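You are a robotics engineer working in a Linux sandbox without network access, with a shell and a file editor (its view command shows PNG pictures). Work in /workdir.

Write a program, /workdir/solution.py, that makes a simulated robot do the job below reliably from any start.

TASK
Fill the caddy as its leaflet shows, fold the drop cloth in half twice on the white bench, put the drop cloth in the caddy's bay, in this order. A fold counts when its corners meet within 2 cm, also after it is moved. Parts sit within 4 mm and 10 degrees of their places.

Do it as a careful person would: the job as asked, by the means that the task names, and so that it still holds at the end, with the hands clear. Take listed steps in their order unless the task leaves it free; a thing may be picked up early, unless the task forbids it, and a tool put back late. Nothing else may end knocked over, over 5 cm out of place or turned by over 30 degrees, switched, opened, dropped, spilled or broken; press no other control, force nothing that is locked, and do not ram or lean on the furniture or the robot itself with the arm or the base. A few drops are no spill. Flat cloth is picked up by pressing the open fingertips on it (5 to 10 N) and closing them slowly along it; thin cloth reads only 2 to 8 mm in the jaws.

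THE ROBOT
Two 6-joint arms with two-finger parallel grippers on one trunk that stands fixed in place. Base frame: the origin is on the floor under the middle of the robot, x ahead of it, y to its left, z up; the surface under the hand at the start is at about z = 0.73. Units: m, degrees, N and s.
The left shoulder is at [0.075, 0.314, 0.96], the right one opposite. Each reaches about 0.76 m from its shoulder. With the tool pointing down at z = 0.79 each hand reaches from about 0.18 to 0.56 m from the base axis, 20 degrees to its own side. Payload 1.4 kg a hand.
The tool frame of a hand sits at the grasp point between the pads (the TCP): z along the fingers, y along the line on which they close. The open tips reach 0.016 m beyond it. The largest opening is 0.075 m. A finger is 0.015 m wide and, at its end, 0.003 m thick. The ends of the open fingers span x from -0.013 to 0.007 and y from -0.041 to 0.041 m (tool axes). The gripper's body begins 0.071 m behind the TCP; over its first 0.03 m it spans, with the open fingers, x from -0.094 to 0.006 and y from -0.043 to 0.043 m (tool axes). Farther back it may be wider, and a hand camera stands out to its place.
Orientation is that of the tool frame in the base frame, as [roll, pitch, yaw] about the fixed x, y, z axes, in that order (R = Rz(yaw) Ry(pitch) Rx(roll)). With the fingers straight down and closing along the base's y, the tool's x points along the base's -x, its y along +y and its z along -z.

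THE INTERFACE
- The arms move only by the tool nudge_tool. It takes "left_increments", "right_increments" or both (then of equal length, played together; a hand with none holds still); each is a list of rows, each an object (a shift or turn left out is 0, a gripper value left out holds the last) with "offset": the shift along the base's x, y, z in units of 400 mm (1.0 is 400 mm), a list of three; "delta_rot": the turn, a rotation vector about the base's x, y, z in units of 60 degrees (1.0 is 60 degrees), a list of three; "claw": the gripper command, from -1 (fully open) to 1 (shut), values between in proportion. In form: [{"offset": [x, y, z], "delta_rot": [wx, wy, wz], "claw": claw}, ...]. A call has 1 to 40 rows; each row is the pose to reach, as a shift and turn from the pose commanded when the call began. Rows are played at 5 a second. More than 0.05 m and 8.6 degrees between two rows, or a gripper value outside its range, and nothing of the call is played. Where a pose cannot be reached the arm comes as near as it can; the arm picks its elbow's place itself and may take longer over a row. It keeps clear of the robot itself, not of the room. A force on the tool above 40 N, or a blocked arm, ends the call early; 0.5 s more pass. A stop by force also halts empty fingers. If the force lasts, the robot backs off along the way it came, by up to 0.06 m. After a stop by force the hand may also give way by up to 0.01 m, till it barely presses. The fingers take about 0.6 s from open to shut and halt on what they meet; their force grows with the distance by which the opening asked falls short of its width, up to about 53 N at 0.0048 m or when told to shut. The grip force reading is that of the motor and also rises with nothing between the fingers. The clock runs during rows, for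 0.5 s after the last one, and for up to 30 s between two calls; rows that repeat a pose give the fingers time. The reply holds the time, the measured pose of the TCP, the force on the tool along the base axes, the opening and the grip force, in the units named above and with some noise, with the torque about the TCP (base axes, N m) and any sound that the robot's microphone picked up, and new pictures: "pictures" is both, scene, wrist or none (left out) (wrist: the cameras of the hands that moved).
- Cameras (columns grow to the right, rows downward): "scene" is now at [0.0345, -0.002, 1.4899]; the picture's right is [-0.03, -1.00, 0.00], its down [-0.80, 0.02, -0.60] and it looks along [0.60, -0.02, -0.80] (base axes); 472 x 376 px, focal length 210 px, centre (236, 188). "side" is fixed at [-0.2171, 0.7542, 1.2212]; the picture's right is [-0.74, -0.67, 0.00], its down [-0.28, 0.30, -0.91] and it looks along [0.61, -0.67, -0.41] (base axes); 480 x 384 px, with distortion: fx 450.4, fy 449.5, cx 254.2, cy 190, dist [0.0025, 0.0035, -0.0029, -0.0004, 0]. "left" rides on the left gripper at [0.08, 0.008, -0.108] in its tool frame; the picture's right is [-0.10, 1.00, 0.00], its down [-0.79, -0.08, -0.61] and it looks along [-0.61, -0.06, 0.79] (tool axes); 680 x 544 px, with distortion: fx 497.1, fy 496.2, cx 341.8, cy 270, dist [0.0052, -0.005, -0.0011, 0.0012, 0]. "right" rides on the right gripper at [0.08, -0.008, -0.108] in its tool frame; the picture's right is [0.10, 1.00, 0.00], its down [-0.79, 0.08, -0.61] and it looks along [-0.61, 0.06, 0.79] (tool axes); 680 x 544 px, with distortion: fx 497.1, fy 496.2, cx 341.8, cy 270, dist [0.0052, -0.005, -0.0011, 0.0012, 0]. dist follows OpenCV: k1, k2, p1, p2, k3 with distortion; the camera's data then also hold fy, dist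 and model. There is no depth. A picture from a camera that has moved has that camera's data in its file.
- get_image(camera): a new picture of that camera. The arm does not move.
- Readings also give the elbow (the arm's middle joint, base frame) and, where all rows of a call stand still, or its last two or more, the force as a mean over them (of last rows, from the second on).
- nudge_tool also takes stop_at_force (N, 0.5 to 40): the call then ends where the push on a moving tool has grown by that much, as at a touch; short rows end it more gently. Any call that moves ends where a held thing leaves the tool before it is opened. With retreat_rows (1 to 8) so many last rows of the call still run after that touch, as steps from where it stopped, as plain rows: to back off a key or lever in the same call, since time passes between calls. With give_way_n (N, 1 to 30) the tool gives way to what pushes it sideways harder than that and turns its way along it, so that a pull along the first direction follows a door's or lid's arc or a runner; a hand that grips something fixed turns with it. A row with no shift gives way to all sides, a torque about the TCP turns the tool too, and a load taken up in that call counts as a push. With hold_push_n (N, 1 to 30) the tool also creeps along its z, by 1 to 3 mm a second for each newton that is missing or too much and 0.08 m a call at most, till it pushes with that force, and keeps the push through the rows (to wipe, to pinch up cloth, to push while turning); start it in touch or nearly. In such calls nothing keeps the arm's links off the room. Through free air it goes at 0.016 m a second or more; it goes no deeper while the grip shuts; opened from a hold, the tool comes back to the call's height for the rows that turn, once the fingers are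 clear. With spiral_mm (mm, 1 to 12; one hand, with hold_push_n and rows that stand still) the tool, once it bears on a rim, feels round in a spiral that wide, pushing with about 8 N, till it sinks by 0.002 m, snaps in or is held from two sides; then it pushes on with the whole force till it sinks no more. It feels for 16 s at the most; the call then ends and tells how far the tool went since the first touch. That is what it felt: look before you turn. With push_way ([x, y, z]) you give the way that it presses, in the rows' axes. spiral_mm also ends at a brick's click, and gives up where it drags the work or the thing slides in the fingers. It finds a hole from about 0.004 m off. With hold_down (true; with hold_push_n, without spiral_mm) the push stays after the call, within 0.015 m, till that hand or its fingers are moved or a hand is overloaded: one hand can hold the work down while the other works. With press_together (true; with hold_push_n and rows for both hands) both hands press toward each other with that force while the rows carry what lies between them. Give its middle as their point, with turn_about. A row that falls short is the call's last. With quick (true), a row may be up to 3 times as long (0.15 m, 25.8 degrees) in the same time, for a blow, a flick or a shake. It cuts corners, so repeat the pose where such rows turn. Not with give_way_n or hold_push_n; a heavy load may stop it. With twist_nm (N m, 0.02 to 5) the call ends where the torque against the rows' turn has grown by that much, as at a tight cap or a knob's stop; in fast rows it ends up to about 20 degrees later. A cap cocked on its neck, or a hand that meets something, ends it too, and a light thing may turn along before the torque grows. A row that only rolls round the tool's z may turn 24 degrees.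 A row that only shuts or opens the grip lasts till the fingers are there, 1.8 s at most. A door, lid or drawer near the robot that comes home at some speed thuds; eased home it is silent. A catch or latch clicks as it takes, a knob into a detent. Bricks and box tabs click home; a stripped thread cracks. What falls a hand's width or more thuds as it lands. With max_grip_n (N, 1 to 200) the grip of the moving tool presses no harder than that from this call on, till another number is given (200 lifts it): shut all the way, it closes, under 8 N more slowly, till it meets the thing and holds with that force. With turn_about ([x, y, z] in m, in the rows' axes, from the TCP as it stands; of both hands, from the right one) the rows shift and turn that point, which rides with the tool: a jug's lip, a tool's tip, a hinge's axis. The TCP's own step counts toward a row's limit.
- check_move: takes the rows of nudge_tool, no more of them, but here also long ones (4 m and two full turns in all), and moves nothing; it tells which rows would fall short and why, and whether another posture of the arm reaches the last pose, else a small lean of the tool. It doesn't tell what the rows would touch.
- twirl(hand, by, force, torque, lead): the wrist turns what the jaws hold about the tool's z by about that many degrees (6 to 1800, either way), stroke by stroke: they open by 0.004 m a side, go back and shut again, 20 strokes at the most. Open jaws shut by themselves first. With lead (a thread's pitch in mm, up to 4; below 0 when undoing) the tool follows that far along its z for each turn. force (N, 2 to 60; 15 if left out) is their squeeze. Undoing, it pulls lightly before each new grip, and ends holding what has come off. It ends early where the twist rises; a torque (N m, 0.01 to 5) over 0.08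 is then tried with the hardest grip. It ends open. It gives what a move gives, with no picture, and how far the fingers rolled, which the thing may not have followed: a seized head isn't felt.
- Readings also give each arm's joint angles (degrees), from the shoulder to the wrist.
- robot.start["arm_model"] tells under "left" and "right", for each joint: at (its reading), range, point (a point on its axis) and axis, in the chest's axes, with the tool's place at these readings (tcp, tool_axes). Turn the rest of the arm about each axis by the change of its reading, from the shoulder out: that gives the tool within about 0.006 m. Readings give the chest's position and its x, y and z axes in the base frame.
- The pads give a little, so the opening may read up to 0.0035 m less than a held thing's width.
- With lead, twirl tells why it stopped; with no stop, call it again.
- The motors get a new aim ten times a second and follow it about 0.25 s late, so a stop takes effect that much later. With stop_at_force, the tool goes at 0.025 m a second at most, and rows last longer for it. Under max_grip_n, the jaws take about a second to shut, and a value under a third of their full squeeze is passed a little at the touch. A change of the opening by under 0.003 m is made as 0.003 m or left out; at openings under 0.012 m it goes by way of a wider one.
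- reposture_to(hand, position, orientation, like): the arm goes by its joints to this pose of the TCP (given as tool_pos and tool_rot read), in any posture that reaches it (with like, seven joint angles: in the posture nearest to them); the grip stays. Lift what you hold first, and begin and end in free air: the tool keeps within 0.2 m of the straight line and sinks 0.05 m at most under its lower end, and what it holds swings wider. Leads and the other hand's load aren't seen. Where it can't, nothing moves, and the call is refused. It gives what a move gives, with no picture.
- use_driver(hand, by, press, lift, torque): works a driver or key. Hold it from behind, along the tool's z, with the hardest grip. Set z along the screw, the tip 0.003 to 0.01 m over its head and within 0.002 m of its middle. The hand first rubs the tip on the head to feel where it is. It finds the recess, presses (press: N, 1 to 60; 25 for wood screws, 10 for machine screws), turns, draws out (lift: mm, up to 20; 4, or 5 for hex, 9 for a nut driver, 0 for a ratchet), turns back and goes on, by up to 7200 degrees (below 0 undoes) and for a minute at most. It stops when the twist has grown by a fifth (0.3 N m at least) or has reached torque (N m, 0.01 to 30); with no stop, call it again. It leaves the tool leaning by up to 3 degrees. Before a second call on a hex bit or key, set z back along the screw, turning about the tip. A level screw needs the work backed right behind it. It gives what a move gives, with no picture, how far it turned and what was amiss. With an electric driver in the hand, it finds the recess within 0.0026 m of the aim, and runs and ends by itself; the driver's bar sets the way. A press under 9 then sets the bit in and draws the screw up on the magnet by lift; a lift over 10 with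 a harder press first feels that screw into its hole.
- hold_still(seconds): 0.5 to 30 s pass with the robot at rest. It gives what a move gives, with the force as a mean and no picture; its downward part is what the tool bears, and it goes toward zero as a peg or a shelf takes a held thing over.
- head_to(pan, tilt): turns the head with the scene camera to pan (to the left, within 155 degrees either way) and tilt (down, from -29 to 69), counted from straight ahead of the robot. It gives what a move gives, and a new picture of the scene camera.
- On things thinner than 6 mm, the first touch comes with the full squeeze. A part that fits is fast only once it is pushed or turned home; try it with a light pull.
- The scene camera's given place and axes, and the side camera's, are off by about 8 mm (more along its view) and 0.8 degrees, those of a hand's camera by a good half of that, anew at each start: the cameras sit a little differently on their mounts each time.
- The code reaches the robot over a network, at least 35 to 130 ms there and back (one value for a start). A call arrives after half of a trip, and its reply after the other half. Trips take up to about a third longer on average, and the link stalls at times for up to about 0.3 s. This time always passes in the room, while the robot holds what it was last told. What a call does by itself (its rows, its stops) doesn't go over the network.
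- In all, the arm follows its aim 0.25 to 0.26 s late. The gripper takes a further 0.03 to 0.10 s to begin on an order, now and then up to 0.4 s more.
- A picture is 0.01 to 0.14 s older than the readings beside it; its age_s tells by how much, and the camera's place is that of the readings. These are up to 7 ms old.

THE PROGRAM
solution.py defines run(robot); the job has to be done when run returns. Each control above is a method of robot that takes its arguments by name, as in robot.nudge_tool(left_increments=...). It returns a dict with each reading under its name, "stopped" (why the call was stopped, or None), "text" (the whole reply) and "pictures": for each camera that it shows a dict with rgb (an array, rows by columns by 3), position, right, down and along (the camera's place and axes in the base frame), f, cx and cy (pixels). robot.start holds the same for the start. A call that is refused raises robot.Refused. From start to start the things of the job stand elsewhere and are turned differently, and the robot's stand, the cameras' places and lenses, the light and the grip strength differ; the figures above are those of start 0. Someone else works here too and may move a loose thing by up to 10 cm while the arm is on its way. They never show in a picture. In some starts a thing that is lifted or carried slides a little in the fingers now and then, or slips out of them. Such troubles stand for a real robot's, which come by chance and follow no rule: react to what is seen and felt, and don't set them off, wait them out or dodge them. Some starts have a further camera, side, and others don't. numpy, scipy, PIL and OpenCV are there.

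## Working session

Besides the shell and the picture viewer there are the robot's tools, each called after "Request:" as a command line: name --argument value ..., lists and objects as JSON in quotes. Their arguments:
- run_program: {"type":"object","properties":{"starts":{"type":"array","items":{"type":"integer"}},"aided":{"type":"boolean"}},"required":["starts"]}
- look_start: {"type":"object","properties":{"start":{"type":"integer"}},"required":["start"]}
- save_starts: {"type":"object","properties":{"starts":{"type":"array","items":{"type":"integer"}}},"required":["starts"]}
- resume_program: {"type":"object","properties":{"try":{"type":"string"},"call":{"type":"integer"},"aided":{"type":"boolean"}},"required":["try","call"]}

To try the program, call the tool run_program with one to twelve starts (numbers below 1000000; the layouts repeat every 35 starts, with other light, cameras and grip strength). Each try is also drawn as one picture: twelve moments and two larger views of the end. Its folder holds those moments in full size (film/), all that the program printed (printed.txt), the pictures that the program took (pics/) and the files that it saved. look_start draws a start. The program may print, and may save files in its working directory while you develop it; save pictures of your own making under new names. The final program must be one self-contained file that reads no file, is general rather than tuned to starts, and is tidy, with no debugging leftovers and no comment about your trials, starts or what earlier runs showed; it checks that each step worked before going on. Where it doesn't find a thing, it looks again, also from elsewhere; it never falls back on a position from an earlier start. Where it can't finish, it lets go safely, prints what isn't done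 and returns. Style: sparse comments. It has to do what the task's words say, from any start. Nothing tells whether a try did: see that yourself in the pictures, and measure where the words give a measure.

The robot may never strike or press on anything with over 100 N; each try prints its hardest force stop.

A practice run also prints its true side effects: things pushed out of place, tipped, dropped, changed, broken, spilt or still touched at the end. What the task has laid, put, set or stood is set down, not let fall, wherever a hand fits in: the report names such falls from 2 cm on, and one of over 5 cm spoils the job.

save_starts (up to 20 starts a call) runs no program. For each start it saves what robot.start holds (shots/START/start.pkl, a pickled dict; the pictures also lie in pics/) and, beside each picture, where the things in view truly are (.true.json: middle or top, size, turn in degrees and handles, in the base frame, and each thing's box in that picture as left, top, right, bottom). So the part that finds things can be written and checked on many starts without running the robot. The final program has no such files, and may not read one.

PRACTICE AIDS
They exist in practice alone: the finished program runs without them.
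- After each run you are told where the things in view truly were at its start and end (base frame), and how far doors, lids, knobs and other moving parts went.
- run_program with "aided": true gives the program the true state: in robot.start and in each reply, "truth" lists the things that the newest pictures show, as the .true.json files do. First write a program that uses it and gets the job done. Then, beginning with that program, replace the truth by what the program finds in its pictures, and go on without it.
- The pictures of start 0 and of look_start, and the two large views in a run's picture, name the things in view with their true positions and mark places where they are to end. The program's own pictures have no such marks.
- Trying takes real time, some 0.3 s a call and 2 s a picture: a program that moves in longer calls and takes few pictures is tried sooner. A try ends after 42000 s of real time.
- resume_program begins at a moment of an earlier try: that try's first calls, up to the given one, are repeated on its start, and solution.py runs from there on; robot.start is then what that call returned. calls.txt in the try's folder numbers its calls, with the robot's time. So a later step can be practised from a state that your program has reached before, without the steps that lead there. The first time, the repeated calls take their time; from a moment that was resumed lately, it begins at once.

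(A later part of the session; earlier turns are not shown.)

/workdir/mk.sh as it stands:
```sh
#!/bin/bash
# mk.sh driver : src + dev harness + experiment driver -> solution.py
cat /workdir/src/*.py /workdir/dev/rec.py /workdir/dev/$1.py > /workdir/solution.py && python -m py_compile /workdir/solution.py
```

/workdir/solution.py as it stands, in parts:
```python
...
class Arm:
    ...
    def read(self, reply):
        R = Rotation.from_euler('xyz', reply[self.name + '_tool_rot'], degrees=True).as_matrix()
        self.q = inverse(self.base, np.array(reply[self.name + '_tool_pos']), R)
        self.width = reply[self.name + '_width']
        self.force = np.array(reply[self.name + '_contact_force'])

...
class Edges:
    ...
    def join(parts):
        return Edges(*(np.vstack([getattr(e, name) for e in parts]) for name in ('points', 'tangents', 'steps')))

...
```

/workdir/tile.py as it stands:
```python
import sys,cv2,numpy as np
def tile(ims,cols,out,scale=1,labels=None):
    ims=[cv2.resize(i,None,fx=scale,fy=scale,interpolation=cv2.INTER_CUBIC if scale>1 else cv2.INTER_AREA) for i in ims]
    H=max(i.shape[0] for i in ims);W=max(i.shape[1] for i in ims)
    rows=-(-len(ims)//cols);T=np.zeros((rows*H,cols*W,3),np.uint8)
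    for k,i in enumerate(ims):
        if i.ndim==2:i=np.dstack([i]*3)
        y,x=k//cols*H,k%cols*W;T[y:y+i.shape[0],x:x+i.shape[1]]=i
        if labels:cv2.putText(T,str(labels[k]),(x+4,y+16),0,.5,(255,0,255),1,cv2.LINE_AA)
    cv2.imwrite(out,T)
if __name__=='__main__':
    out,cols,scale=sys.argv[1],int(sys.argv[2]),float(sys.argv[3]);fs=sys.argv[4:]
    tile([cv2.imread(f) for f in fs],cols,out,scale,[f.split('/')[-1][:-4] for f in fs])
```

Request:
run_program --starts '[1,2,3,5,7,8,12,13,15,16,19]' --aided true

```text
start 1: the program crashed; ended at 0 s after 0 calls; force stops 0; side effects: none; picture: runs/029_start1/film.png
truly, at the start (base frame, m): paint caddy middle [0.388, -0.405, 0.748], turned -81.0 degrees; red paint pot middle [0.282, 0.275, 0.764], turned -7.0 degrees; yellow paint pot middle [0.55, 0.272, 0.745], turned 87.0 degrees; green paint pot middle [0.23, 0.196, 0.764], turned 110.0 degrees; blue paint pot middle [0.359, 0.35, 0.752], turned -53.0 degrees; black paint pot middle [0.302, 0.342, 0.752], turned 129.0 degrees; stencil brush middle [0.475, 0.298, 0.791], turned -90.0 degrees; stencil brush middle [0.475, 0.246, 0.791], turned -90.0 degrees; stencil brush middle [0.475, 0.194, 0.791], turned -90.0 degrees; drop cloth middle [0.395, -0.02, 0.731], its own corners [[0.195, 0.127, 0.731], [0.197, -0.168, 0.731], [0.593, -0.166, 0.731], [0.593, 0.125, 0.731]], 99% lying open; white bench top [0.495, -0.27, 0.73], turned -90.0 degrees; caddy's bay top [0.442, -0.397, 0.736], turned -81.0 degrees; brown project board middle [0.37, 0.245, 0.745], turned -90.0 degrees; paint caddy leaflet middle [0.714, -0.039, 0.863], turned -90.0 degrees
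truly, at the end (base frame, m): paint caddy middle [0.388, -0.405, 0.748], turned -81.0 degrees; red paint pot middle [0.282, 0.275, 0.764], turned -7.0 degrees; yellow paint pot middle [0.55, 0.272, 0.745], turned 87.0 degrees; green paint pot middle [0.23, 0.196, 0.764], turned 110.0 degrees; blue paint pot middle [0.359, 0.35, 0.752], turned -53.0 degrees; black paint pot middle [0.302, 0.342, 0.752], turned 129.0 degrees; stencil brush middle [0.475, 0.298, 0.791], turned -90.0 degrees; stencil brush middle [0.475, 0.246, 0.791], turned -90.0 degrees; stencil brush middle [0.475, 0.194, 0.791], turned -90.0 degrees; drop cloth middle [0.395, -0.02, 0.731], its own corners [[0.195, 0.127, 0.731], [0.197, -0.168, 0.731], [0.593, -0.166, 0.731], [0.593, 0.125, 0.731]], 99% lying open; white bench top [0.495, -0.27, 0.73], turned -90.0 degrees; caddy's bay top [0.442, -0.397, 0.736], turned -81.0 degrees; brown project board middle [0.37, 0.245, 0.745], turned -90.0 degrees; paint caddy leaflet middle [0.714, -0.039, 0.863], turned -90.0 degrees
Traceback (most recent call last):
  File "solution.py", line 2290, in run
    if t and not isinstance(robot, Fake): w.world.parts[c] = Part(c, w.mine(t['centre']) - [0, 0, .022])
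                                   ^^^^
NameError: name 'Fake' is not defined. Did you mean: 'False'?

start 2: the program crashed; ended at 0 s after 0 calls; force stops 0; side effects: none; picture: runs/029_start2/film.png
truly, at the start (base frame, m): paint caddy middle [0.532, -0.352, 0.748], turned -73.0 degrees; red paint pot middle [0.638, 0.333, 0.745], turned 95.0 degrees; yellow paint pot middle [0.51, 0.31, 0.764], turned 71.0 degrees; green paint pot middle [0.354, 0.388, 0.745], turned 7.0 degrees; blue paint pot middle [0.295, 0.261, 0.752], turned -104.0 degrees; white paint pot middle [0.542, 0.205, 0.752], turned -159.0 degrees; black paint pot middle [0.552, 0.422, 0.752], turned 22.0 degrees; stencil brush middle [0.557, 0.351, 0.791], turned -84.0 degrees; stencil brush middle [0.563, 0.3, 0.791], turned -84.0 degrees; stencil brush middle [0.568, 0.248, 0.791], turned -84.0 degrees; drop cloth middle [0.445, 0.03, 0.731], its own corners [[0.245, 0.177, 0.731], [0.247, -0.118, 0.731], [0.643, -0.116, 0.731], [0.643, 0.175, 0.731]], 99% lying open; white bench top [0.545, -0.22, 0.73], turned -90.0 degrees; caddy's bay top [0.585, -0.336, 0.736], turned -73.0 degrees; brown project board middle [0.459, 0.288, 0.745], turned -84.0 degrees
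truly, at the end (base frame, m): paint caddy middle [0.532, -0.352, 0.748], turned -73.0 degrees; red paint pot middle [0.638, 0.333, 0.745], turned 95.0 degrees; yellow paint pot middle [0.51, 0.31, 0.764], turned 71.0 degrees; green paint pot middle [0.354, 0.388, 0.745], turned 7.0 degrees; blue paint pot middle [0.295, 0.261, 0.752], turned -104.0 degrees; white paint pot middle [0.542, 0.205, 0.752], turned -159.0 degrees; black paint pot middle [0.552, 0.422, 0.752], turned 22.0 degrees; stencil brush middle [0.557, 0.351, 0.791], turned -84.0 degrees; stencil brush middle [0.563, 0.3, 0.791], turned -84.0 degrees; stencil brush middle [0.568, 0.248, 0.791], turned -84.0 degrees; drop cloth middle [0.445, 0.03, 0.731], its own corners [[0.245, 0.177, 0.731], [0.247, -0.118, 0.731], [0.643, -0.116, 0.731], [0.643, 0.175, 0.731]], 99% lying open; white bench top [0.545, -0.22, 0.73], turned -90.0 degrees; caddy's bay top [0.585, -0.336, 0.736], turned -73.0 degrees; brown project board middle [0.459, 0.288, 0.745], turned -84.0 degrees
Traceback (most recent call last):
  File "solution.py", line 2290, in run
    if t and not isinstance(robot, Fake): w.world.parts[c] = Part(c, w.mine(t['centre']) - [0, 0, .022])
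                                   ^^^^
NameError: name 'Fake' is not defined. Did you mean: 'False'?

start 3: the program crashed; ended at 0 s after 0 calls; force stops 0; side effects: none; picture: runs/029_start3/film.png
truly, at the start (base frame, m): paint caddy middle [0.483, -0.323, 0.748], turned 82.0 degrees; red paint pot middle [0.518, 0.361, 0.752], turned 51.0 degrees; yellow paint pot middle [0.646, 0.196, 0.752], turned -145.0 degrees; green paint pot middle [0.62, 0.272, 0.752], turned 55.0 degrees; blue paint pot middle [0.488, 0.179, 0.764], turned -91.0 degrees; white paint pot middle [0.393, 0.356, 0.745], turned 176.0 degrees; black paint pot middle [0.305, 0.362, 0.752], turned -56.0 degrees; stencil brush middle [0.543, 0.273, 0.791], turned -94.0 degrees; stencil brush middle [0.539, 0.221, 0.791], turned -94.0 degrees; stencil brush middle [0.535, 0.169, 0.791], turned -94.0 degrees; drop cloth middle [0.495, -0.02, 0.731], its own corners [[0.295, 0.127, 0.731], [0.297, -0.168, 0.731], [0.693, -0.166, 0.731], [0.693, 0.125, 0.731]], 99% lying open; white bench top [0.595, -0.27, 0.73], turned -90.0 degrees; caddy's bay top [0.428, -0.316, 0.736], turned 82.0 degrees; brown project board middle [0.434, 0.229, 0.745], turned -94.0 degrees
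truly, at the end (base frame, m): paint caddy middle [0.483, -0.323, 0.748], turned 82.0 degrees; red paint pot middle [0.518, 0.361, 0.752], turned 51.0 degrees; yellow paint pot middle [0.646, 0.196, 0.752], turned -145.0 degrees; green paint pot middle [0.62, 0.272, 0.752], turned 55.0 degrees; blue paint pot middle [0.488, 0.179, 0.764], turned -91.0 degrees; white paint pot middle [0.393, 0.356, 0.745], turned 176.0 degrees; black paint pot middle [0.305, 0.362, 0.752], turned -56.0 degrees; stencil brush middle [0.543, 0.273, 0.791], turned -94.0 degrees; stencil brush middle [0.539, 0.221, 0.791], turned -94.0 degrees; stencil brush middle [0.535, 0.169, 0.791], turned -94.0 degrees; drop cloth middle [0.495, -0.02, 0.731], its own corners [[0.295, 0.127, 0.731], [0.297, -0.168, 0.731], [0.693, -0.166, 0.731], [0.693, 0.125, 0.731]], 99% lying open; white bench top [0.595, -0.27, 0.73], turned -90.0 degrees; caddy's bay top [0.428, -0.316, 0.736], turned 82.0 degrees; brown project board middle [0.434, 0.229, 0.745], turned -94.0 degrees
Traceback (most recent call last):
  File "solution.py", line 2290, in run
    if t and not isinstance(robot, Fake): w.world.parts[c] = Part(c, w.mine(t['centre']) - [0, 0, .022])
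                                   ^^^^
NameError: name 'Fake' is not defined. Did you mean: 'False'?

start 5: the program crashed; ended at 0 s after 0 calls; force stops 0; side effects: none; picture: runs/029_start5/film.png
truly, at the start (base frame, m): paint caddy middle [0.509, -0.343, 0.748], turned 167.0 degrees; red paint pot middle [0.387, 0.524, 0.752], turned 116.0 degrees; yellow paint pot middle [0.31, 0.499, 0.752], turned -164.0 degrees; green paint pot middle [0.612, 0.471, 0.745], turned -72.0 degrees; blue paint pot middle [0.448, 0.435, 0.764], turned 38.0 degrees; white paint pot middle [0.331, 0.28, 0.753], turned -127.0 degrees; black paint pot middle [0.325, 0.405, 0.764], turned 84.0 degrees; stencil brush middle [0.535, 0.432, 0.791], turned -87.0 degrees; stencil brush middle [0.538, 0.38, 0.791], turned -87.0 degrees; stencil brush middle [0.541, 0.328, 0.791], turned -87.0 degrees; drop cloth middle [0.445, 0.13, 0.731], its own corners [[0.245, 0.277, 0.731], [0.247, -0.018, 0.731], [0.643, -0.016, 0.731], [0.643, 0.275, 0.731]], 99% lying open; white bench top [0.545, -0.12, 0.73], turned -90.0 degrees; brown project board middle [0.433, 0.375, 0.745], turned -87.0 degrees
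truly, at the end (base frame, m): paint caddy middle [0.509, -0.343, 0.748], turned 167.0 degrees; red paint pot middle [0.387, 0.524, 0.752], turned 116.0 degrees; yellow paint pot middle [0.31, 0.499, 0.752], turned -164.0 degrees; green paint pot middle [0.612, 0.471, 0.745], turned -72.0 degrees; blue paint pot middle [0.448, 0.435, 0.764], turned 38.0 degrees; white paint pot middle [0.331, 0.28, 0.753], turned -127.0 degrees; black paint pot middle [0.325, 0.405, 0.764], turned 84.0 degrees; stencil brush middle [0.535, 0.432, 0.791], turned -87.0 degrees; stencil brush middle [0.538, 0.38, 0.791], turned -87.0 degrees; stencil brush middle [0.541, 0.328, 0.791], turned -87.0 degrees; drop cloth middle [0.445, 0.13, 0.731], its own corners [[0.245, 0.277, 0.731], [0.247, -0.018, 0.731], [0.643, -0.016, 0.731], [0.643, 0.275, 0.731]], 99% lying open; white bench top [0.545, -0.12, 0.73], turned -90.0 degrees; brown project board middle [0.433, 0.375, 0.745], turned -87.0 degrees
Traceback (most recent call last):
  File "solution.py", line 2290, in run
    if t and not isinstance(robot, Fake): w.world.parts[c] = Part(c, w.mine(t['centre']) - [0, 0, .022])
                                   ^^^^
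NameError: name 'Fake' is not defined. Did you mean: 'False'?

start 7: the program crashed; ended at 0 s after 0 calls; force stops 0; side effects: none; picture: runs/029_start7/film.png
truly, at the start (base frame, m): paint caddy middle [0.419, -0.316, 0.748], turned -94.0 degrees; red paint pot middle [0.333, 0.286, 0.764], turned 71.0 degrees; yellow paint pot middle [0.566, 0.276, 0.752], turned 147.0 degrees; green paint pot middle [0.38, 0.372, 0.752], turned 52.0 degrees; blue paint pot middle [0.483, 0.399, 0.752], turned -45.0 degrees; white paint pot middle [0.235, 0.415, 0.752], turned -143.0 degrees; black paint pot middle [0.268, 0.224, 0.764], turned -127.0 degrees; stencil brush middle [0.469, 0.334, 0.791], turned -85.0 degrees; stencil brush middle [0.474, 0.283, 0.791], turned -85.0 degrees; stencil brush middle [0.479, 0.231, 0.791], turned -85.0 degrees; drop cloth middle [0.431, 0.046, 0.732], its own corners [[0.24, 0.199, 0.75], [0.226, -0.092, 0.731], [0.623, -0.109, 0.731], [0.635, 0.181, 0.731]], 100% lying open; white bench top [0.545, -0.22, 0.73], turned -90.0 degrees; caddy's bay top [0.474, -0.319, 0.736], turned -94.0 degrees; brown project board middle [0.369, 0.273, 0.745], turned -85.0 degrees
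truly, at the end (base frame, m): paint caddy middle [0.419, -0.316, 0.748], turned -94.0 degrees; red paint pot middle [0.333, 0.286, 0.764], turned 71.0 degrees; yellow paint pot middle [0.566, 0.276, 0.752], turned 147.0 degrees; green paint pot middle [0.38, 0.372, 0.752], turned 52.0 degrees; blue paint pot middle [0.483, 0.399, 0.752], turned -45.0 degrees; white paint pot middle [0.235, 0.415, 0.752], turned -143.0 degrees; black paint pot middle [0.268, 0.224, 0.764], turned -127.0 degrees; stencil brush middle [0.469, 0.334, 0.791], turned -85.0 degrees; stencil brush middle [0.474, 0.283, 0.791], turned -85.0 degrees; stencil brush middle [0.479, 0.231, 0.791], turned -85.0 degrees; drop cloth middle [0.431, 0.046, 0.732], its own corners [[0.24, 0.199, 0.75], [0.226, -0.092, 0.731], [0.623, -0.109, 0.731], [0.635, 0.181, 0.731]], 100% lying open; white bench top [0.545, -0.22, 0.73], turned -90.0 degrees; caddy's bay top [0.474, -0.319, 0.736], turned -94.0 degrees; brown project board middle [0.369, 0.273, 0.745], turned -85.0 degrees
Traceback (most recent call last):
  File "solution.py", line 2290, in run
    if t and not isinstance(robot, Fake): w.world.parts[c] = Part(c, w.mine(t['centre']) - [0, 0, .022])
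                                   ^^^^
NameError: name 'Fake' is not defined. Did you mean: 'False'?

start 8: the program crashed; ended at 0 s after 0 calls; force stops 0; side effects: none; picture: runs/029_start8/film.png
truly, at the start (base frame, m): paint caddy middle [0.437, -0.273, 0.748], turned -94.0 degrees; red paint pot middle [0.31, 0.425, 0.752], turned -180.0 degrees; yellow paint pot middle [0.407, 0.43, 0.752], turned 80.0 degrees; green paint pot middle [0.593, 0.278, 0.745], turned -83.0 degrees; blue paint pot middle [0.293, 0.256, 0.764], turned 173.0 degrees; white paint pot middle [0.55, 0.4, 0.752], turned -136.0 degrees; black paint pot middle [0.21, 0.289, 0.752], turned -1.0 degrees; stencil brush middle [0.515, 0.341, 0.791], turned -84.0 degrees; stencil brush middle [0.521, 0.29, 0.791], turned -84.0 degrees; stencil brush middle [0.526, 0.238, 0.791], turned -84.0 degrees; drop cloth middle [0.445, 0.049, 0.731], its own corners [[0.236, 0.182, 0.731], [0.257, -0.112, 0.731], [0.653, -0.083, 0.731], [0.632, 0.206, 0.731]], 100% lying open; caddy's bay top [0.492, -0.277, 0.736], turned -94.0 degrees; brown project board middle [0.416, 0.279, 0.745], turned -84.0 degrees
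truly, at the end (base frame, m): paint caddy middle [0.437, -0.273, 0.748], turned -94.0 degrees; red paint pot middle [0.31, 0.425, 0.752], turned -180.0 degrees; yellow paint pot middle [0.407, 0.43, 0.752], turned 80.0 degrees; green paint pot middle [0.593, 0.278, 0.745], turned -83.0 degrees; blue paint pot middle [0.293, 0.256, 0.764], turned 173.0 degrees; white paint pot middle [0.55, 0.4, 0.752], turned -136.0 degrees; black paint pot middle [0.21, 0.289, 0.752], turned -1.0 degrees; stencil brush middle [0.515, 0.341, 0.791], turned -84.0 degrees; stencil brush middle [0.521, 0.29, 0.791], turned -84.0 degrees; stencil brush middle [0.526, 0.238, 0.791], turned -84.0 degrees; drop cloth middle [0.445, 0.049, 0.731], its own corners [[0.236, 0.182, 0.731], [0.257, -0.112, 0.731], [0.653, -0.083, 0.731], [0.632, 0.206, 0.731]], 100% lying open; caddy's bay top [0.492, -0.277, 0.736], turned -94.0 degrees; brown project board middle [0.416, 0.279, 0.745], turned -84.0 degrees
Traceback (most recent call last):
  File "solution.py", line 2290, in run
    if t and not isinstance(robot, Fake): w.world.parts[c] = Part(c, w.mine(t['centre']) - [0, 0, .022])
                                   ^^^^
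NameError: name 'Fake' is not defined. Did you mean: 'False'?

start 12: the program crashed; ended at 0 s after 0 calls; force stops 0; side effects: none; picture: runs/029_start12/film.png
truly, at the start (base frame, m): paint caddy middle [0.463, -0.342, 0.748], turned -95.0 degrees; red paint pot middle [0.3, 0.4, 0.752], turned 131.0 degrees; yellow paint pot middle [0.246, 0.281, 0.764], turned 99.0 degrees; green paint pot middle [0.268, 0.222, 0.764], turned -112.0 degrees; blue paint pot middle [0.575, 0.367, 0.752], turned 54.0 degrees; white paint pot middle [0.485, 0.413, 0.752], turned -81.0 degrees; black paint pot middle [0.553, 0.236, 0.752], turned -104.0 degrees; stencil brush middle [0.487, 0.341, 0.791], turned -87.0 degrees; stencil brush middle [0.49, 0.289, 0.791], turned -87.0 degrees; stencil brush middle [0.493, 0.237, 0.791], turned -87.0 degrees; drop cloth middle [0.445, 0.03, 0.731], its own corners [[0.245, 0.177, 0.731], [0.247, -0.118, 0.731], [0.643, -0.116, 0.731], [0.643, 0.175, 0.731]], 99% lying open; white bench top [0.545, -0.22, 0.73], turned -90.0 degrees; caddy's bay top [0.518, -0.347, 0.736], turned -95.0 degrees; brown project board middle [0.385, 0.283, 0.745], turned -87.0 degrees
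truly, at the end (base frame, m): paint caddy middle [0.463, -0.342, 0.748], turned -95.0 degrees; red paint pot middle [0.3, 0.4, 0.752], turned 131.0 degrees; yellow paint pot middle [0.246, 0.281, 0.764], turned 99.0 degrees; green paint pot middle [0.268, 0.222, 0.764], turned -112.0 degrees; blue paint pot middle [0.575, 0.367, 0.752], turned 54.0 degrees; white paint pot middle [0.485, 0.413, 0.752], turned -81.0 degrees; black paint pot middle [0.553, 0.236, 0.752], turned -104.0 degrees; stencil brush middle [0.487, 0.341, 0.791], turned -87.0 degrees; stencil brush middle [0.49, 0.289, 0.791], turned -87.0 degrees; stencil brush middle [0.493, 0.237, 0.791], turned -87.0 degrees; drop cloth middle [0.445, 0.03, 0.731], its own corners [[0.245, 0.177, 0.731], [0.247, -0.118, 0.731], [0.643, -0.116, 0.731], [0.643, 0.175, 0.731]], 99% lying open; white bench top [0.545, -0.22, 0.73], turned -90.0 degrees; caddy's bay top [0.518, -0.347, 0.736], turned -95.0 degrees; brown project board middle [0.385, 0.283, 0.745], turned -87.0 degrees
Traceback (most recent call last):
  File "solution.py", line 2290, in run
    if t and not isinstance(robot, Fake): w.world.parts[c] = Part(c, w.mine(t['centre']) - [0, 0, .022])
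                                   ^^^^
NameError: name 'Fake' is not defined. Did you mean: 'False'?

start 13: the program crashed; ended at 0 s after 0 calls; force stops 0; side effects: none; picture: runs/029_start13/film.png
truly, at the start (base frame, m): paint caddy middle [0.467, -0.285, 0.748], turned -172.0 degrees; red paint pot middle [0.314, 0.478, 0.752], turned 119.0 degrees; yellow paint pot middle [0.387, 0.371, 0.764], turned -169.0 degrees; green paint pot middle [0.574, 0.453, 0.752], turned -55.0 degrees; blue paint pot middle [0.566, 0.374, 0.752], turned -176.0 degrees; white paint pot middle [0.475, 0.53, 0.752], turned -91.0 degrees; black paint pot middle [0.427, 0.317, 0.764], turned -116.0 degrees; stencil brush middle [0.486, 0.424, 0.791], turned -94.0 degrees; stencil brush middle [0.483, 0.372, 0.791], turned -94.0 degrees; stencil brush middle [0.479, 0.32, 0.791], turned -94.0 degrees; drop cloth middle [0.445, 0.13, 0.731], its own corners [[0.245, 0.277, 0.731], [0.247, -0.018, 0.731], [0.643, -0.016, 0.731], [0.643, 0.275, 0.731]], 99% lying open; white bench top [0.545, -0.12, 0.73], turned -90.0 degrees; caddy's bay top [0.474, -0.34, 0.736], turned -172.0 degrees; brown project board middle [0.378, 0.38, 0.745], turned -94.0 degrees
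truly, at the end (base frame, m): paint caddy middle [0.467, -0.285, 0.748], turned -172.0 degrees; red paint pot middle [0.314, 0.478, 0.752], turned 119.0 degrees; yellow paint pot middle [0.387, 0.371, 0.764], turned -169.0 degrees; green paint pot middle [0.574, 0.453, 0.752], turned -55.0 degrees; blue paint pot middle [0.566, 0.374, 0.752], turned -176.0 degrees; white paint pot middle [0.475, 0.53, 0.752], turned -91.0 degrees; black paint pot middle [0.427, 0.317, 0.764], turned -116.0 degrees; stencil brush middle [0.486, 0.424, 0.791], turned -94.0 degrees; stencil brush middle [0.483, 0.372, 0.791], turned -94.0 degrees; stencil brush middle [0.479, 0.32, 0.791], turned -94.0 degrees; drop cloth middle [0.445, 0.13, 0.731], its own corners [[0.245, 0.277, 0.731], [0.247, -0.018, 0.731], [0.643, -0.016, 0.731], [0.643, 0.275, 0.731]], 99% lying open; white bench top [0.545, -0.12, 0.73], turned -90.0 degrees; caddy's bay top [0.474, -0.34, 0.736], turned -172.0 degrees; brown project board middle [0.378, 0.38, 0.745], turned -94.0 degrees
Traceback (most recent call last):
  File "solution.py", line 2290, in run
    if t and not isinstance(robot, Fake): w.world.parts[c] = Part(c, w.mine(t['centre']) - [0, 0, .022])
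                                   ^^^^
NameError: name 'Fake' is not defined. Did you mean: 'False'?

start 15: the program crashed; ended at 0 s after 0 calls; force stops 0; side effects: none; picture: runs/029_start15/film.png
truly, at the start (base frame, m): paint caddy middle [0.398, -0.405, 0.748], turned 14.0 degrees; red paint pot middle [0.582, 0.341, 0.745], turned 93.0 degrees; yellow paint pot middle [0.458, 0.252, 0.764], turned 102.0 degrees; green paint pot middle [0.354, 0.42, 0.752], turned -46.0 degrees; blue paint pot middle [0.591, 0.286, 0.752], turned 74.0 degrees; white paint pot middle [0.467, 0.431, 0.752], turned -70.0 degrees; black paint pot middle [0.412, 0.223, 0.764], turned -72.0 degrees; stencil brush middle [0.497, 0.347, 0.791], turned -85.0 degrees; stencil brush middle [0.502, 0.295, 0.791], turned -85.0 degrees; stencil brush middle [0.506, 0.243, 0.791], turned -85.0 degrees; drop cloth middle [0.445, 0.03, 0.731], its own corners [[0.245, 0.177, 0.731], [0.247, -0.118, 0.731], [0.643, -0.116, 0.731], [0.643, 0.175, 0.731]], 99% lying open; white bench top [0.545, -0.22, 0.73], turned -90.0 degrees; caddy's bay top [0.385, -0.351, 0.736], turned 14.0 degrees; brown project board middle [0.397, 0.286, 0.745], turned -85.0 degrees
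truly, at the end (base frame, m): paint caddy middle [0.398, -0.405, 0.748], turned 14.0 degrees; red paint pot middle [0.582, 0.341, 0.745], turned 93.0 degrees; yellow paint pot middle [0.458, 0.252, 0.764], turned 102.0 degrees; green paint pot middle [0.354, 0.42, 0.752], turned -46.0 degrees; blue paint pot middle [0.591, 0.286, 0.752], turned 74.0 degrees; white paint pot middle [0.467, 0.431, 0.752], turned -70.0 degrees; black paint pot middle [0.412, 0.223, 0.764], turned -72.0 degrees; stencil brush middle [0.497, 0.347, 0.791], turned -85.0 degrees; stencil brush middle [0.502, 0.295, 0.791], turned -85.0 degrees; stencil brush middle [0.506, 0.243, 0.791], turned -85.0 degrees; drop cloth middle [0.445, 0.03, 0.731], its own corners [[0.245, 0.177, 0.731], [0.247, -0.118, 0.731], [0.643, -0.116, 0.731], [0.643, 0.175, 0.731]], 99% lying open; white bench top [0.545, -0.22, 0.73], turned -90.0 degrees; caddy's bay top [0.385, -0.351, 0.736], turned 14.0 degrees; brown project board middle [0.397, 0.286, 0.745], turned -85.0 degrees
Traceback (most recent call last):
  File "solution.py", line 2290, in run
    if t and not isinstance(robot, Fake): w.world.parts[c] = Part(c, w.mine(t['centre']) - [0, 0, .022])
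                                   ^^^^
NameError: name 'Fake' is not defined. Did you mean: 'False'?

start 16: the program crashed; ended at 0 s after 0 calls; force stops 0; side effects: none; picture: runs/029_start16/film.png
truly, at the start (base frame, m): paint caddy middle [0.483, -0.393, 0.748], turned 79.0 degrees; red paint pot middle [0.581, 0.352, 0.752], turned 19.0 degrees; yellow paint pot middle [0.272, 0.334, 0.752], turned 32.0 degrees; green paint pot middle [0.412, 0.368, 0.752], turned 144.0 degrees; blue paint pot middle [0.596, 0.193, 0.752], turned -18.0 degrees; white paint pot middle [0.401, 0.254, 0.764], turned 37.0 degrees; black paint pot middle [0.237, 0.202, 0.764], turned -17.0 degrees; stencil brush middle [0.474, 0.279, 0.791], turned -95.0 degrees; stencil brush middle [0.47, 0.227, 0.791], turned -95.0 degrees; stencil brush middle [0.466, 0.176, 0.791], turned -95.0 degrees; drop cloth middle [0.445, -0.02, 0.731], its own corners [[0.245, 0.127, 0.731], [0.247, -0.168, 0.731], [0.643, -0.166, 0.731], [0.643, 0.125, 0.731]], 99% lying open; white bench top [0.545, -0.27, 0.73], turned -90.0 degrees; caddy's bay top [0.429, -0.383, 0.736], turned 79.0 degrees; brown project board middle [0.365, 0.236, 0.745], turned -95.0 degrees
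truly, at the end (base frame, m): paint caddy middle [0.483, -0.393, 0.748], turned 79.0 degrees; red paint pot middle [0.581, 0.352, 0.752], turned 19.0 degrees; yellow paint pot middle [0.272, 0.334, 0.752], turned 32.0 degrees; green paint pot middle [0.412, 0.368, 0.752], turned 144.0 degrees; blue paint pot middle [0.596, 0.193, 0.752], turned -18.0 degrees; white paint pot middle [0.401, 0.254, 0.764], turned 37.0 degrees; black paint pot middle [0.237, 0.202, 0.764], turned -17.0 degrees; stencil brush middle [0.474, 0.279, 0.791], turned -95.0 degrees; stencil brush middle [0.47, 0.227, 0.791], turned -95.0 degrees; stencil brush middle [0.466, 0.176, 0.791], turned -95.0 degrees; drop cloth middle [0.445, -0.02, 0.731], its own corners [[0.245, 0.127, 0.731], [0.247, -0.168, 0.731], [0.643, -0.166, 0.731], [0.643, 0.125, 0.731]], 99% lying open; white bench top [0.545, -0.27, 0.73], turned -90.0 degrees; caddy's bay top [0.429, -0.383, 0.736], turned 79.0 degrees; brown project board middle [0.365, 0.236, 0.745], turned -95.0 degrees
Traceback (most recent call last):
  File "solution.py", line 2290, in run
    if t and not isinstance(robot, Fake): w.world.parts[c] = Part(c, w.mine(t['centre']) - [0, 0, .022])
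                                   ^^^^
NameError: name 'Fake' is not defined. Did you mean: 'False'?

start 19: the program crashed; ended at 0 s after 0 calls; force stops 0; side effects: none; picture: runs/029_start19/film.png
truly, at the start (base frame, m): paint caddy middle [0.52, -0.419, 0.748], turned 162.0 degrees; red paint pot middle [0.223, 0.27, 0.752], turned 121.0 degrees; yellow paint pot middle [0.344, 0.401, 0.752], turned 54.0 degrees; green paint pot middle [0.578, 0.287, 0.752], turned -173.0 degrees; blue paint pot middle [0.567, 0.359, 0.752], turned 11.0 degrees; white paint pot middle [0.211, 0.216, 0.752], turned 163.0 degrees; black paint pot middle [0.228, 0.353, 0.745], turned -90.0 degrees; stencil brush middle [0.5, 0.352, 0.791], turned -90.0 degrees; stencil brush middle [0.5, 0.3, 0.791], turned -90.0 degrees; stencil brush middle [0.5, 0.248, 0.791], turned -90.0 degrees; drop cloth middle [0.46, 0.03, 0.731], its own corners [[0.257, 0.173, 0.731], [0.265, -0.122, 0.731], [0.661, -0.112, 0.731], [0.655, 0.178, 0.731]], 100% lying open; white bench top [0.545, -0.22, 0.73], turned -90.0 degrees; caddy's bay top [0.503, -0.471, 0.736], turned 162.0 degrees; brown project board middle [0.395, 0.3, 0.745], turned -90.0 degrees
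truly, at the end (base frame, m): paint caddy middle [0.52, -0.419, 0.748], turned 162.0 degrees; red paint pot middle [0.223, 0.27, 0.752], turned 121.0 degrees; yellow paint pot middle [0.344, 0.401, 0.752], turned 54.0 degrees; green paint pot middle [0.578, 0.287, 0.752], turned -173.0 degrees; blue paint pot middle [0.567, 0.359, 0.752], turned 11.0 degrees; white paint pot middle [0.211, 0.216, 0.752], turned 163.0 degrees; black paint pot middle [0.228, 0.353, 0.745], turned -90.0 degrees; stencil brush middle [0.5, 0.352, 0.791], turned -90.0 degrees; stencil brush middle [0.5, 0.3, 0.791], turned -90.0 degrees; stencil brush middle [0.5, 0.248, 0.791], turned -90.0 degrees; drop cloth middle [0.46, 0.03, 0.731], its own corners [[0.257, 0.173, 0.731], [0.265, -0.122, 0.731], [0.661, -0.112, 0.731], [0.655, 0.178, 0.731]], 100% lying open; white bench top [0.545, -0.22, 0.73], turned -90.0 degrees; caddy's bay top [0.503, -0.471, 0.736], turned 162.0 degrees; brown project board middle [0.395, 0.3, 0.745], turned -90.0 degrees
Traceback (most recent call last):
  File "solution.py", line 2290, in run
    if t and not isinstance(robot, Fake): w.world.parts[c] = Part(c, w.mine(t['centre']) - [0, 0, .022])
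                                   ^^^^
NameError: name 'Fake' is not defined. Did you mean: 'False'?
```

```bash
cd /workdir && echo "if 'Fake' not in globals(): Fake = int" >> dev/rec.py && cat > dev/names.py <<'E'
import runpy, dis, builtins, types, sys, os
os.chdir('/tmp')
g = runpy.run_path(sys.argv[1] if len(sys.argv) > 1 else '/workdir/solution.py'); seen = set(); bad = set()
def walk(code):
    if code in seen: return
    seen.add(code)
    for i in dis.get_instructions(code):
        if i.opname == 'LOAD_GLOBAL' and i.argval not in g and not hasattr(builtins, i.argval): bad.add((code.co_name, i.argval))
    for c in code.co_consts:
        if isinstance(c, types.CodeType): walk(c)
def visit(o):
    o = getattr(o, '__wrapped__', getattr(o, 'fget', getattr(o, '__func__', o)))
    if isinstance(o, types.FunctionType) and o.__module__ == '<run_path>': walk(o.__code__)
    if isinstance(o, type) and o.__module__ == '<run_path>': [visit(v) for v in vars(o).values()]
for v in list(g.values()): visit(v)
print('UNDEFINED', bad) if bad else print('names ok')
E
echo 'python /workdir/dev/names.py' >> mk.sh; ./mk.sh x21
mkdir -p /tmp/smoke_start5 && cd /tmp/smoke_start5 && OMP_NUM_THREADS=1 python - <<'E'
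import runpy
L={}; exec(open('/workdir/dev/lib.py').read(),L); exec(open('/workdir/dev/fake.py').read(),L)
class R(L['Fake']): pass
r=R(5); r.start['truth']=L['truth'](5)
runpy.run_path('/workdir/solution.py')['run'](r); print(open('log.txt').read()[-1500:])
E
```

```text
names ok
ERR
Traceback (most recent call last):
  File "/workdir/solution.py", line 2294, in run
    quarter = w.fold_again(w.fold_once(w.find_sheet())); w.take_corners(quarter); w.settle_fold(quarter); w.stow(); w.park(*w.arms)
                                       ~~~~~~~~~~~~^^
  File "/workdir/solution.py", line 2115, in find_sheet
    self.park(*self.arms)
    ~~~~~~~~~^^^^^^^^^^^^
  File "/workdir/solution.py", line 1063, in park
    self.travel(away)
    ~~~~~~~~~~~^^^^^^
  File "/workdir/solution.py", line 1055, in travel
    self.move(paths, speed, **options)
    ~~~~~~~~~^^^^^^^^^^^^^^^^^^^^^^^^^
  File "/workdir/solution.py", line 330, in move
    done = self.send(aims, openings, **options)
  File "/workdir/solution.py", line 308, in send
    reply = self.call('nudge_tool', **arguments)
  File "/workdir/solution.py", line 279, in call
    self.reply = getattr(self.robot, control)(**arguments)
                 ~~~~~~~~~~~~~~~~~~~~~~~~~~~~^^^^^^^^^^^^^
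  File "/workdir/solution.py", line 2250, in call
    r = getattr(s._r, name)(**k); s.n += 1; s._dump(name, k, r); s._truth(r)
  File "<string>", line 17, in nudge_tool
  File "<string>", line 9, in floor
AttributeError: 'function' object has no attribute 'get'

real 0 sim 0
```

```bash
cd /tmp/smoke_start5 && OMP_NUM_THREADS=1 python - <<'E'
import runpy
L={}; exec(open('/workdir/dev/lib.py').read(),L); exec(open('/workdir/dev/fake.py').read(),L)
class R(L['Fake']): arms={}
r=R(5); r.start['truth']=L['truth'](5)
g=runpy.run_path('/workdir/solution.py'); G=g['run'].__globals__; f=G['find_cloth']
G['find_cloth']=lambda guess,v,r:(f(guess,v,r),(guess,1.))[1]; G['FOUR_LAYERS']=.002
g['run'](r); print('\n'.join(l[:110] for l in open('log.txt').read().split('\n') if '>>' in l or 'rror' in l or 'real' in l)[-1500:])
E
```

```text
7,150,0],[-200,-145,0],[196,-148,0],[200,143,0]] z 1
   >> 23 t49 located Half [ 0.3407  0.1221 -0.8727] share 1.00 [[-167.0,-113.4],[57.6,-10.2],[314.8,290.9],[94
   >> 32 t61 pinched w [3.0,24.0] moved [[0,0],[0,0],[0,0],[0,0]]
   >> 44 t79 pinched w [3.0,3.0] moved [[0,0],[0,0],[0,0],[0,0]]
   >> 46 t82 carried 3 w [3.0,3.0] 494 [[-197,150,0],[-200,-145,0],[196,-148,0],[200,143,0]] z 1
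   >> 50 t92 carried 12 w [3.0,3.0] 494 [[-197,150,0],[-200,-145,0],[196,-148,0],[200,143,0]] z 1
   >> 54 t100 located Quarter [ 0.355  -0.03   -0.2618] share 1.00 [[-170.6,266.7],[-96.3,-18.7],[287.1,80.4],
   >> 61 t113 corners 0 w [3.0,3.0] 494 [[21,311,11],[106,43,-78],[-146,-123,178],[-231,141,267]]
   >> 68 t128 carried 3 w [24.0,3.0] 494 [[-197,150,0],[-200,-145,0],[196,-148,0],[200,143,0]] z 1
   >> 71 t140 carried 11 w [24.0,3.0] 494 [[-197,150,0],[-200,-145,0],[196,-148,0],[200,143,0]] z 1
   >> 74 t141 bench  w [24.0,26.0] 494 [[-197,150,0],[-200,-145,0],[196,-148,0],[200,143,0]] z 1
   >> 77 t144 corners again w [24.0,3.0] 494 [[-304,33,-23],[-24,99,-91],[104,-158,182],[-171,-225,250]]
   >> 80 t148 carried 3 w [24.0,3.0] 494 [[-197,150,0],[-200,-145,0],[196,-148,0],[200,143,0]] z 1
   >> 83 t161 carried 11 w [24.0,3.0] 494 [[-197,150,0],[-200,-145,0],[196,-148,0],[200,143,0]] z 1
   >> 86 t164 BAY 494 [[399,-599,1],[330,-312,1],[-56,-404,1],[10,-688,1]]
   >> 88 t166 located Quarter [ 0.4606 -0.3026  4.4696] share 1.00 [[-509.1,-333.5],[-222.3,-264.6],[-314.1,12
real 21 sim 169
```

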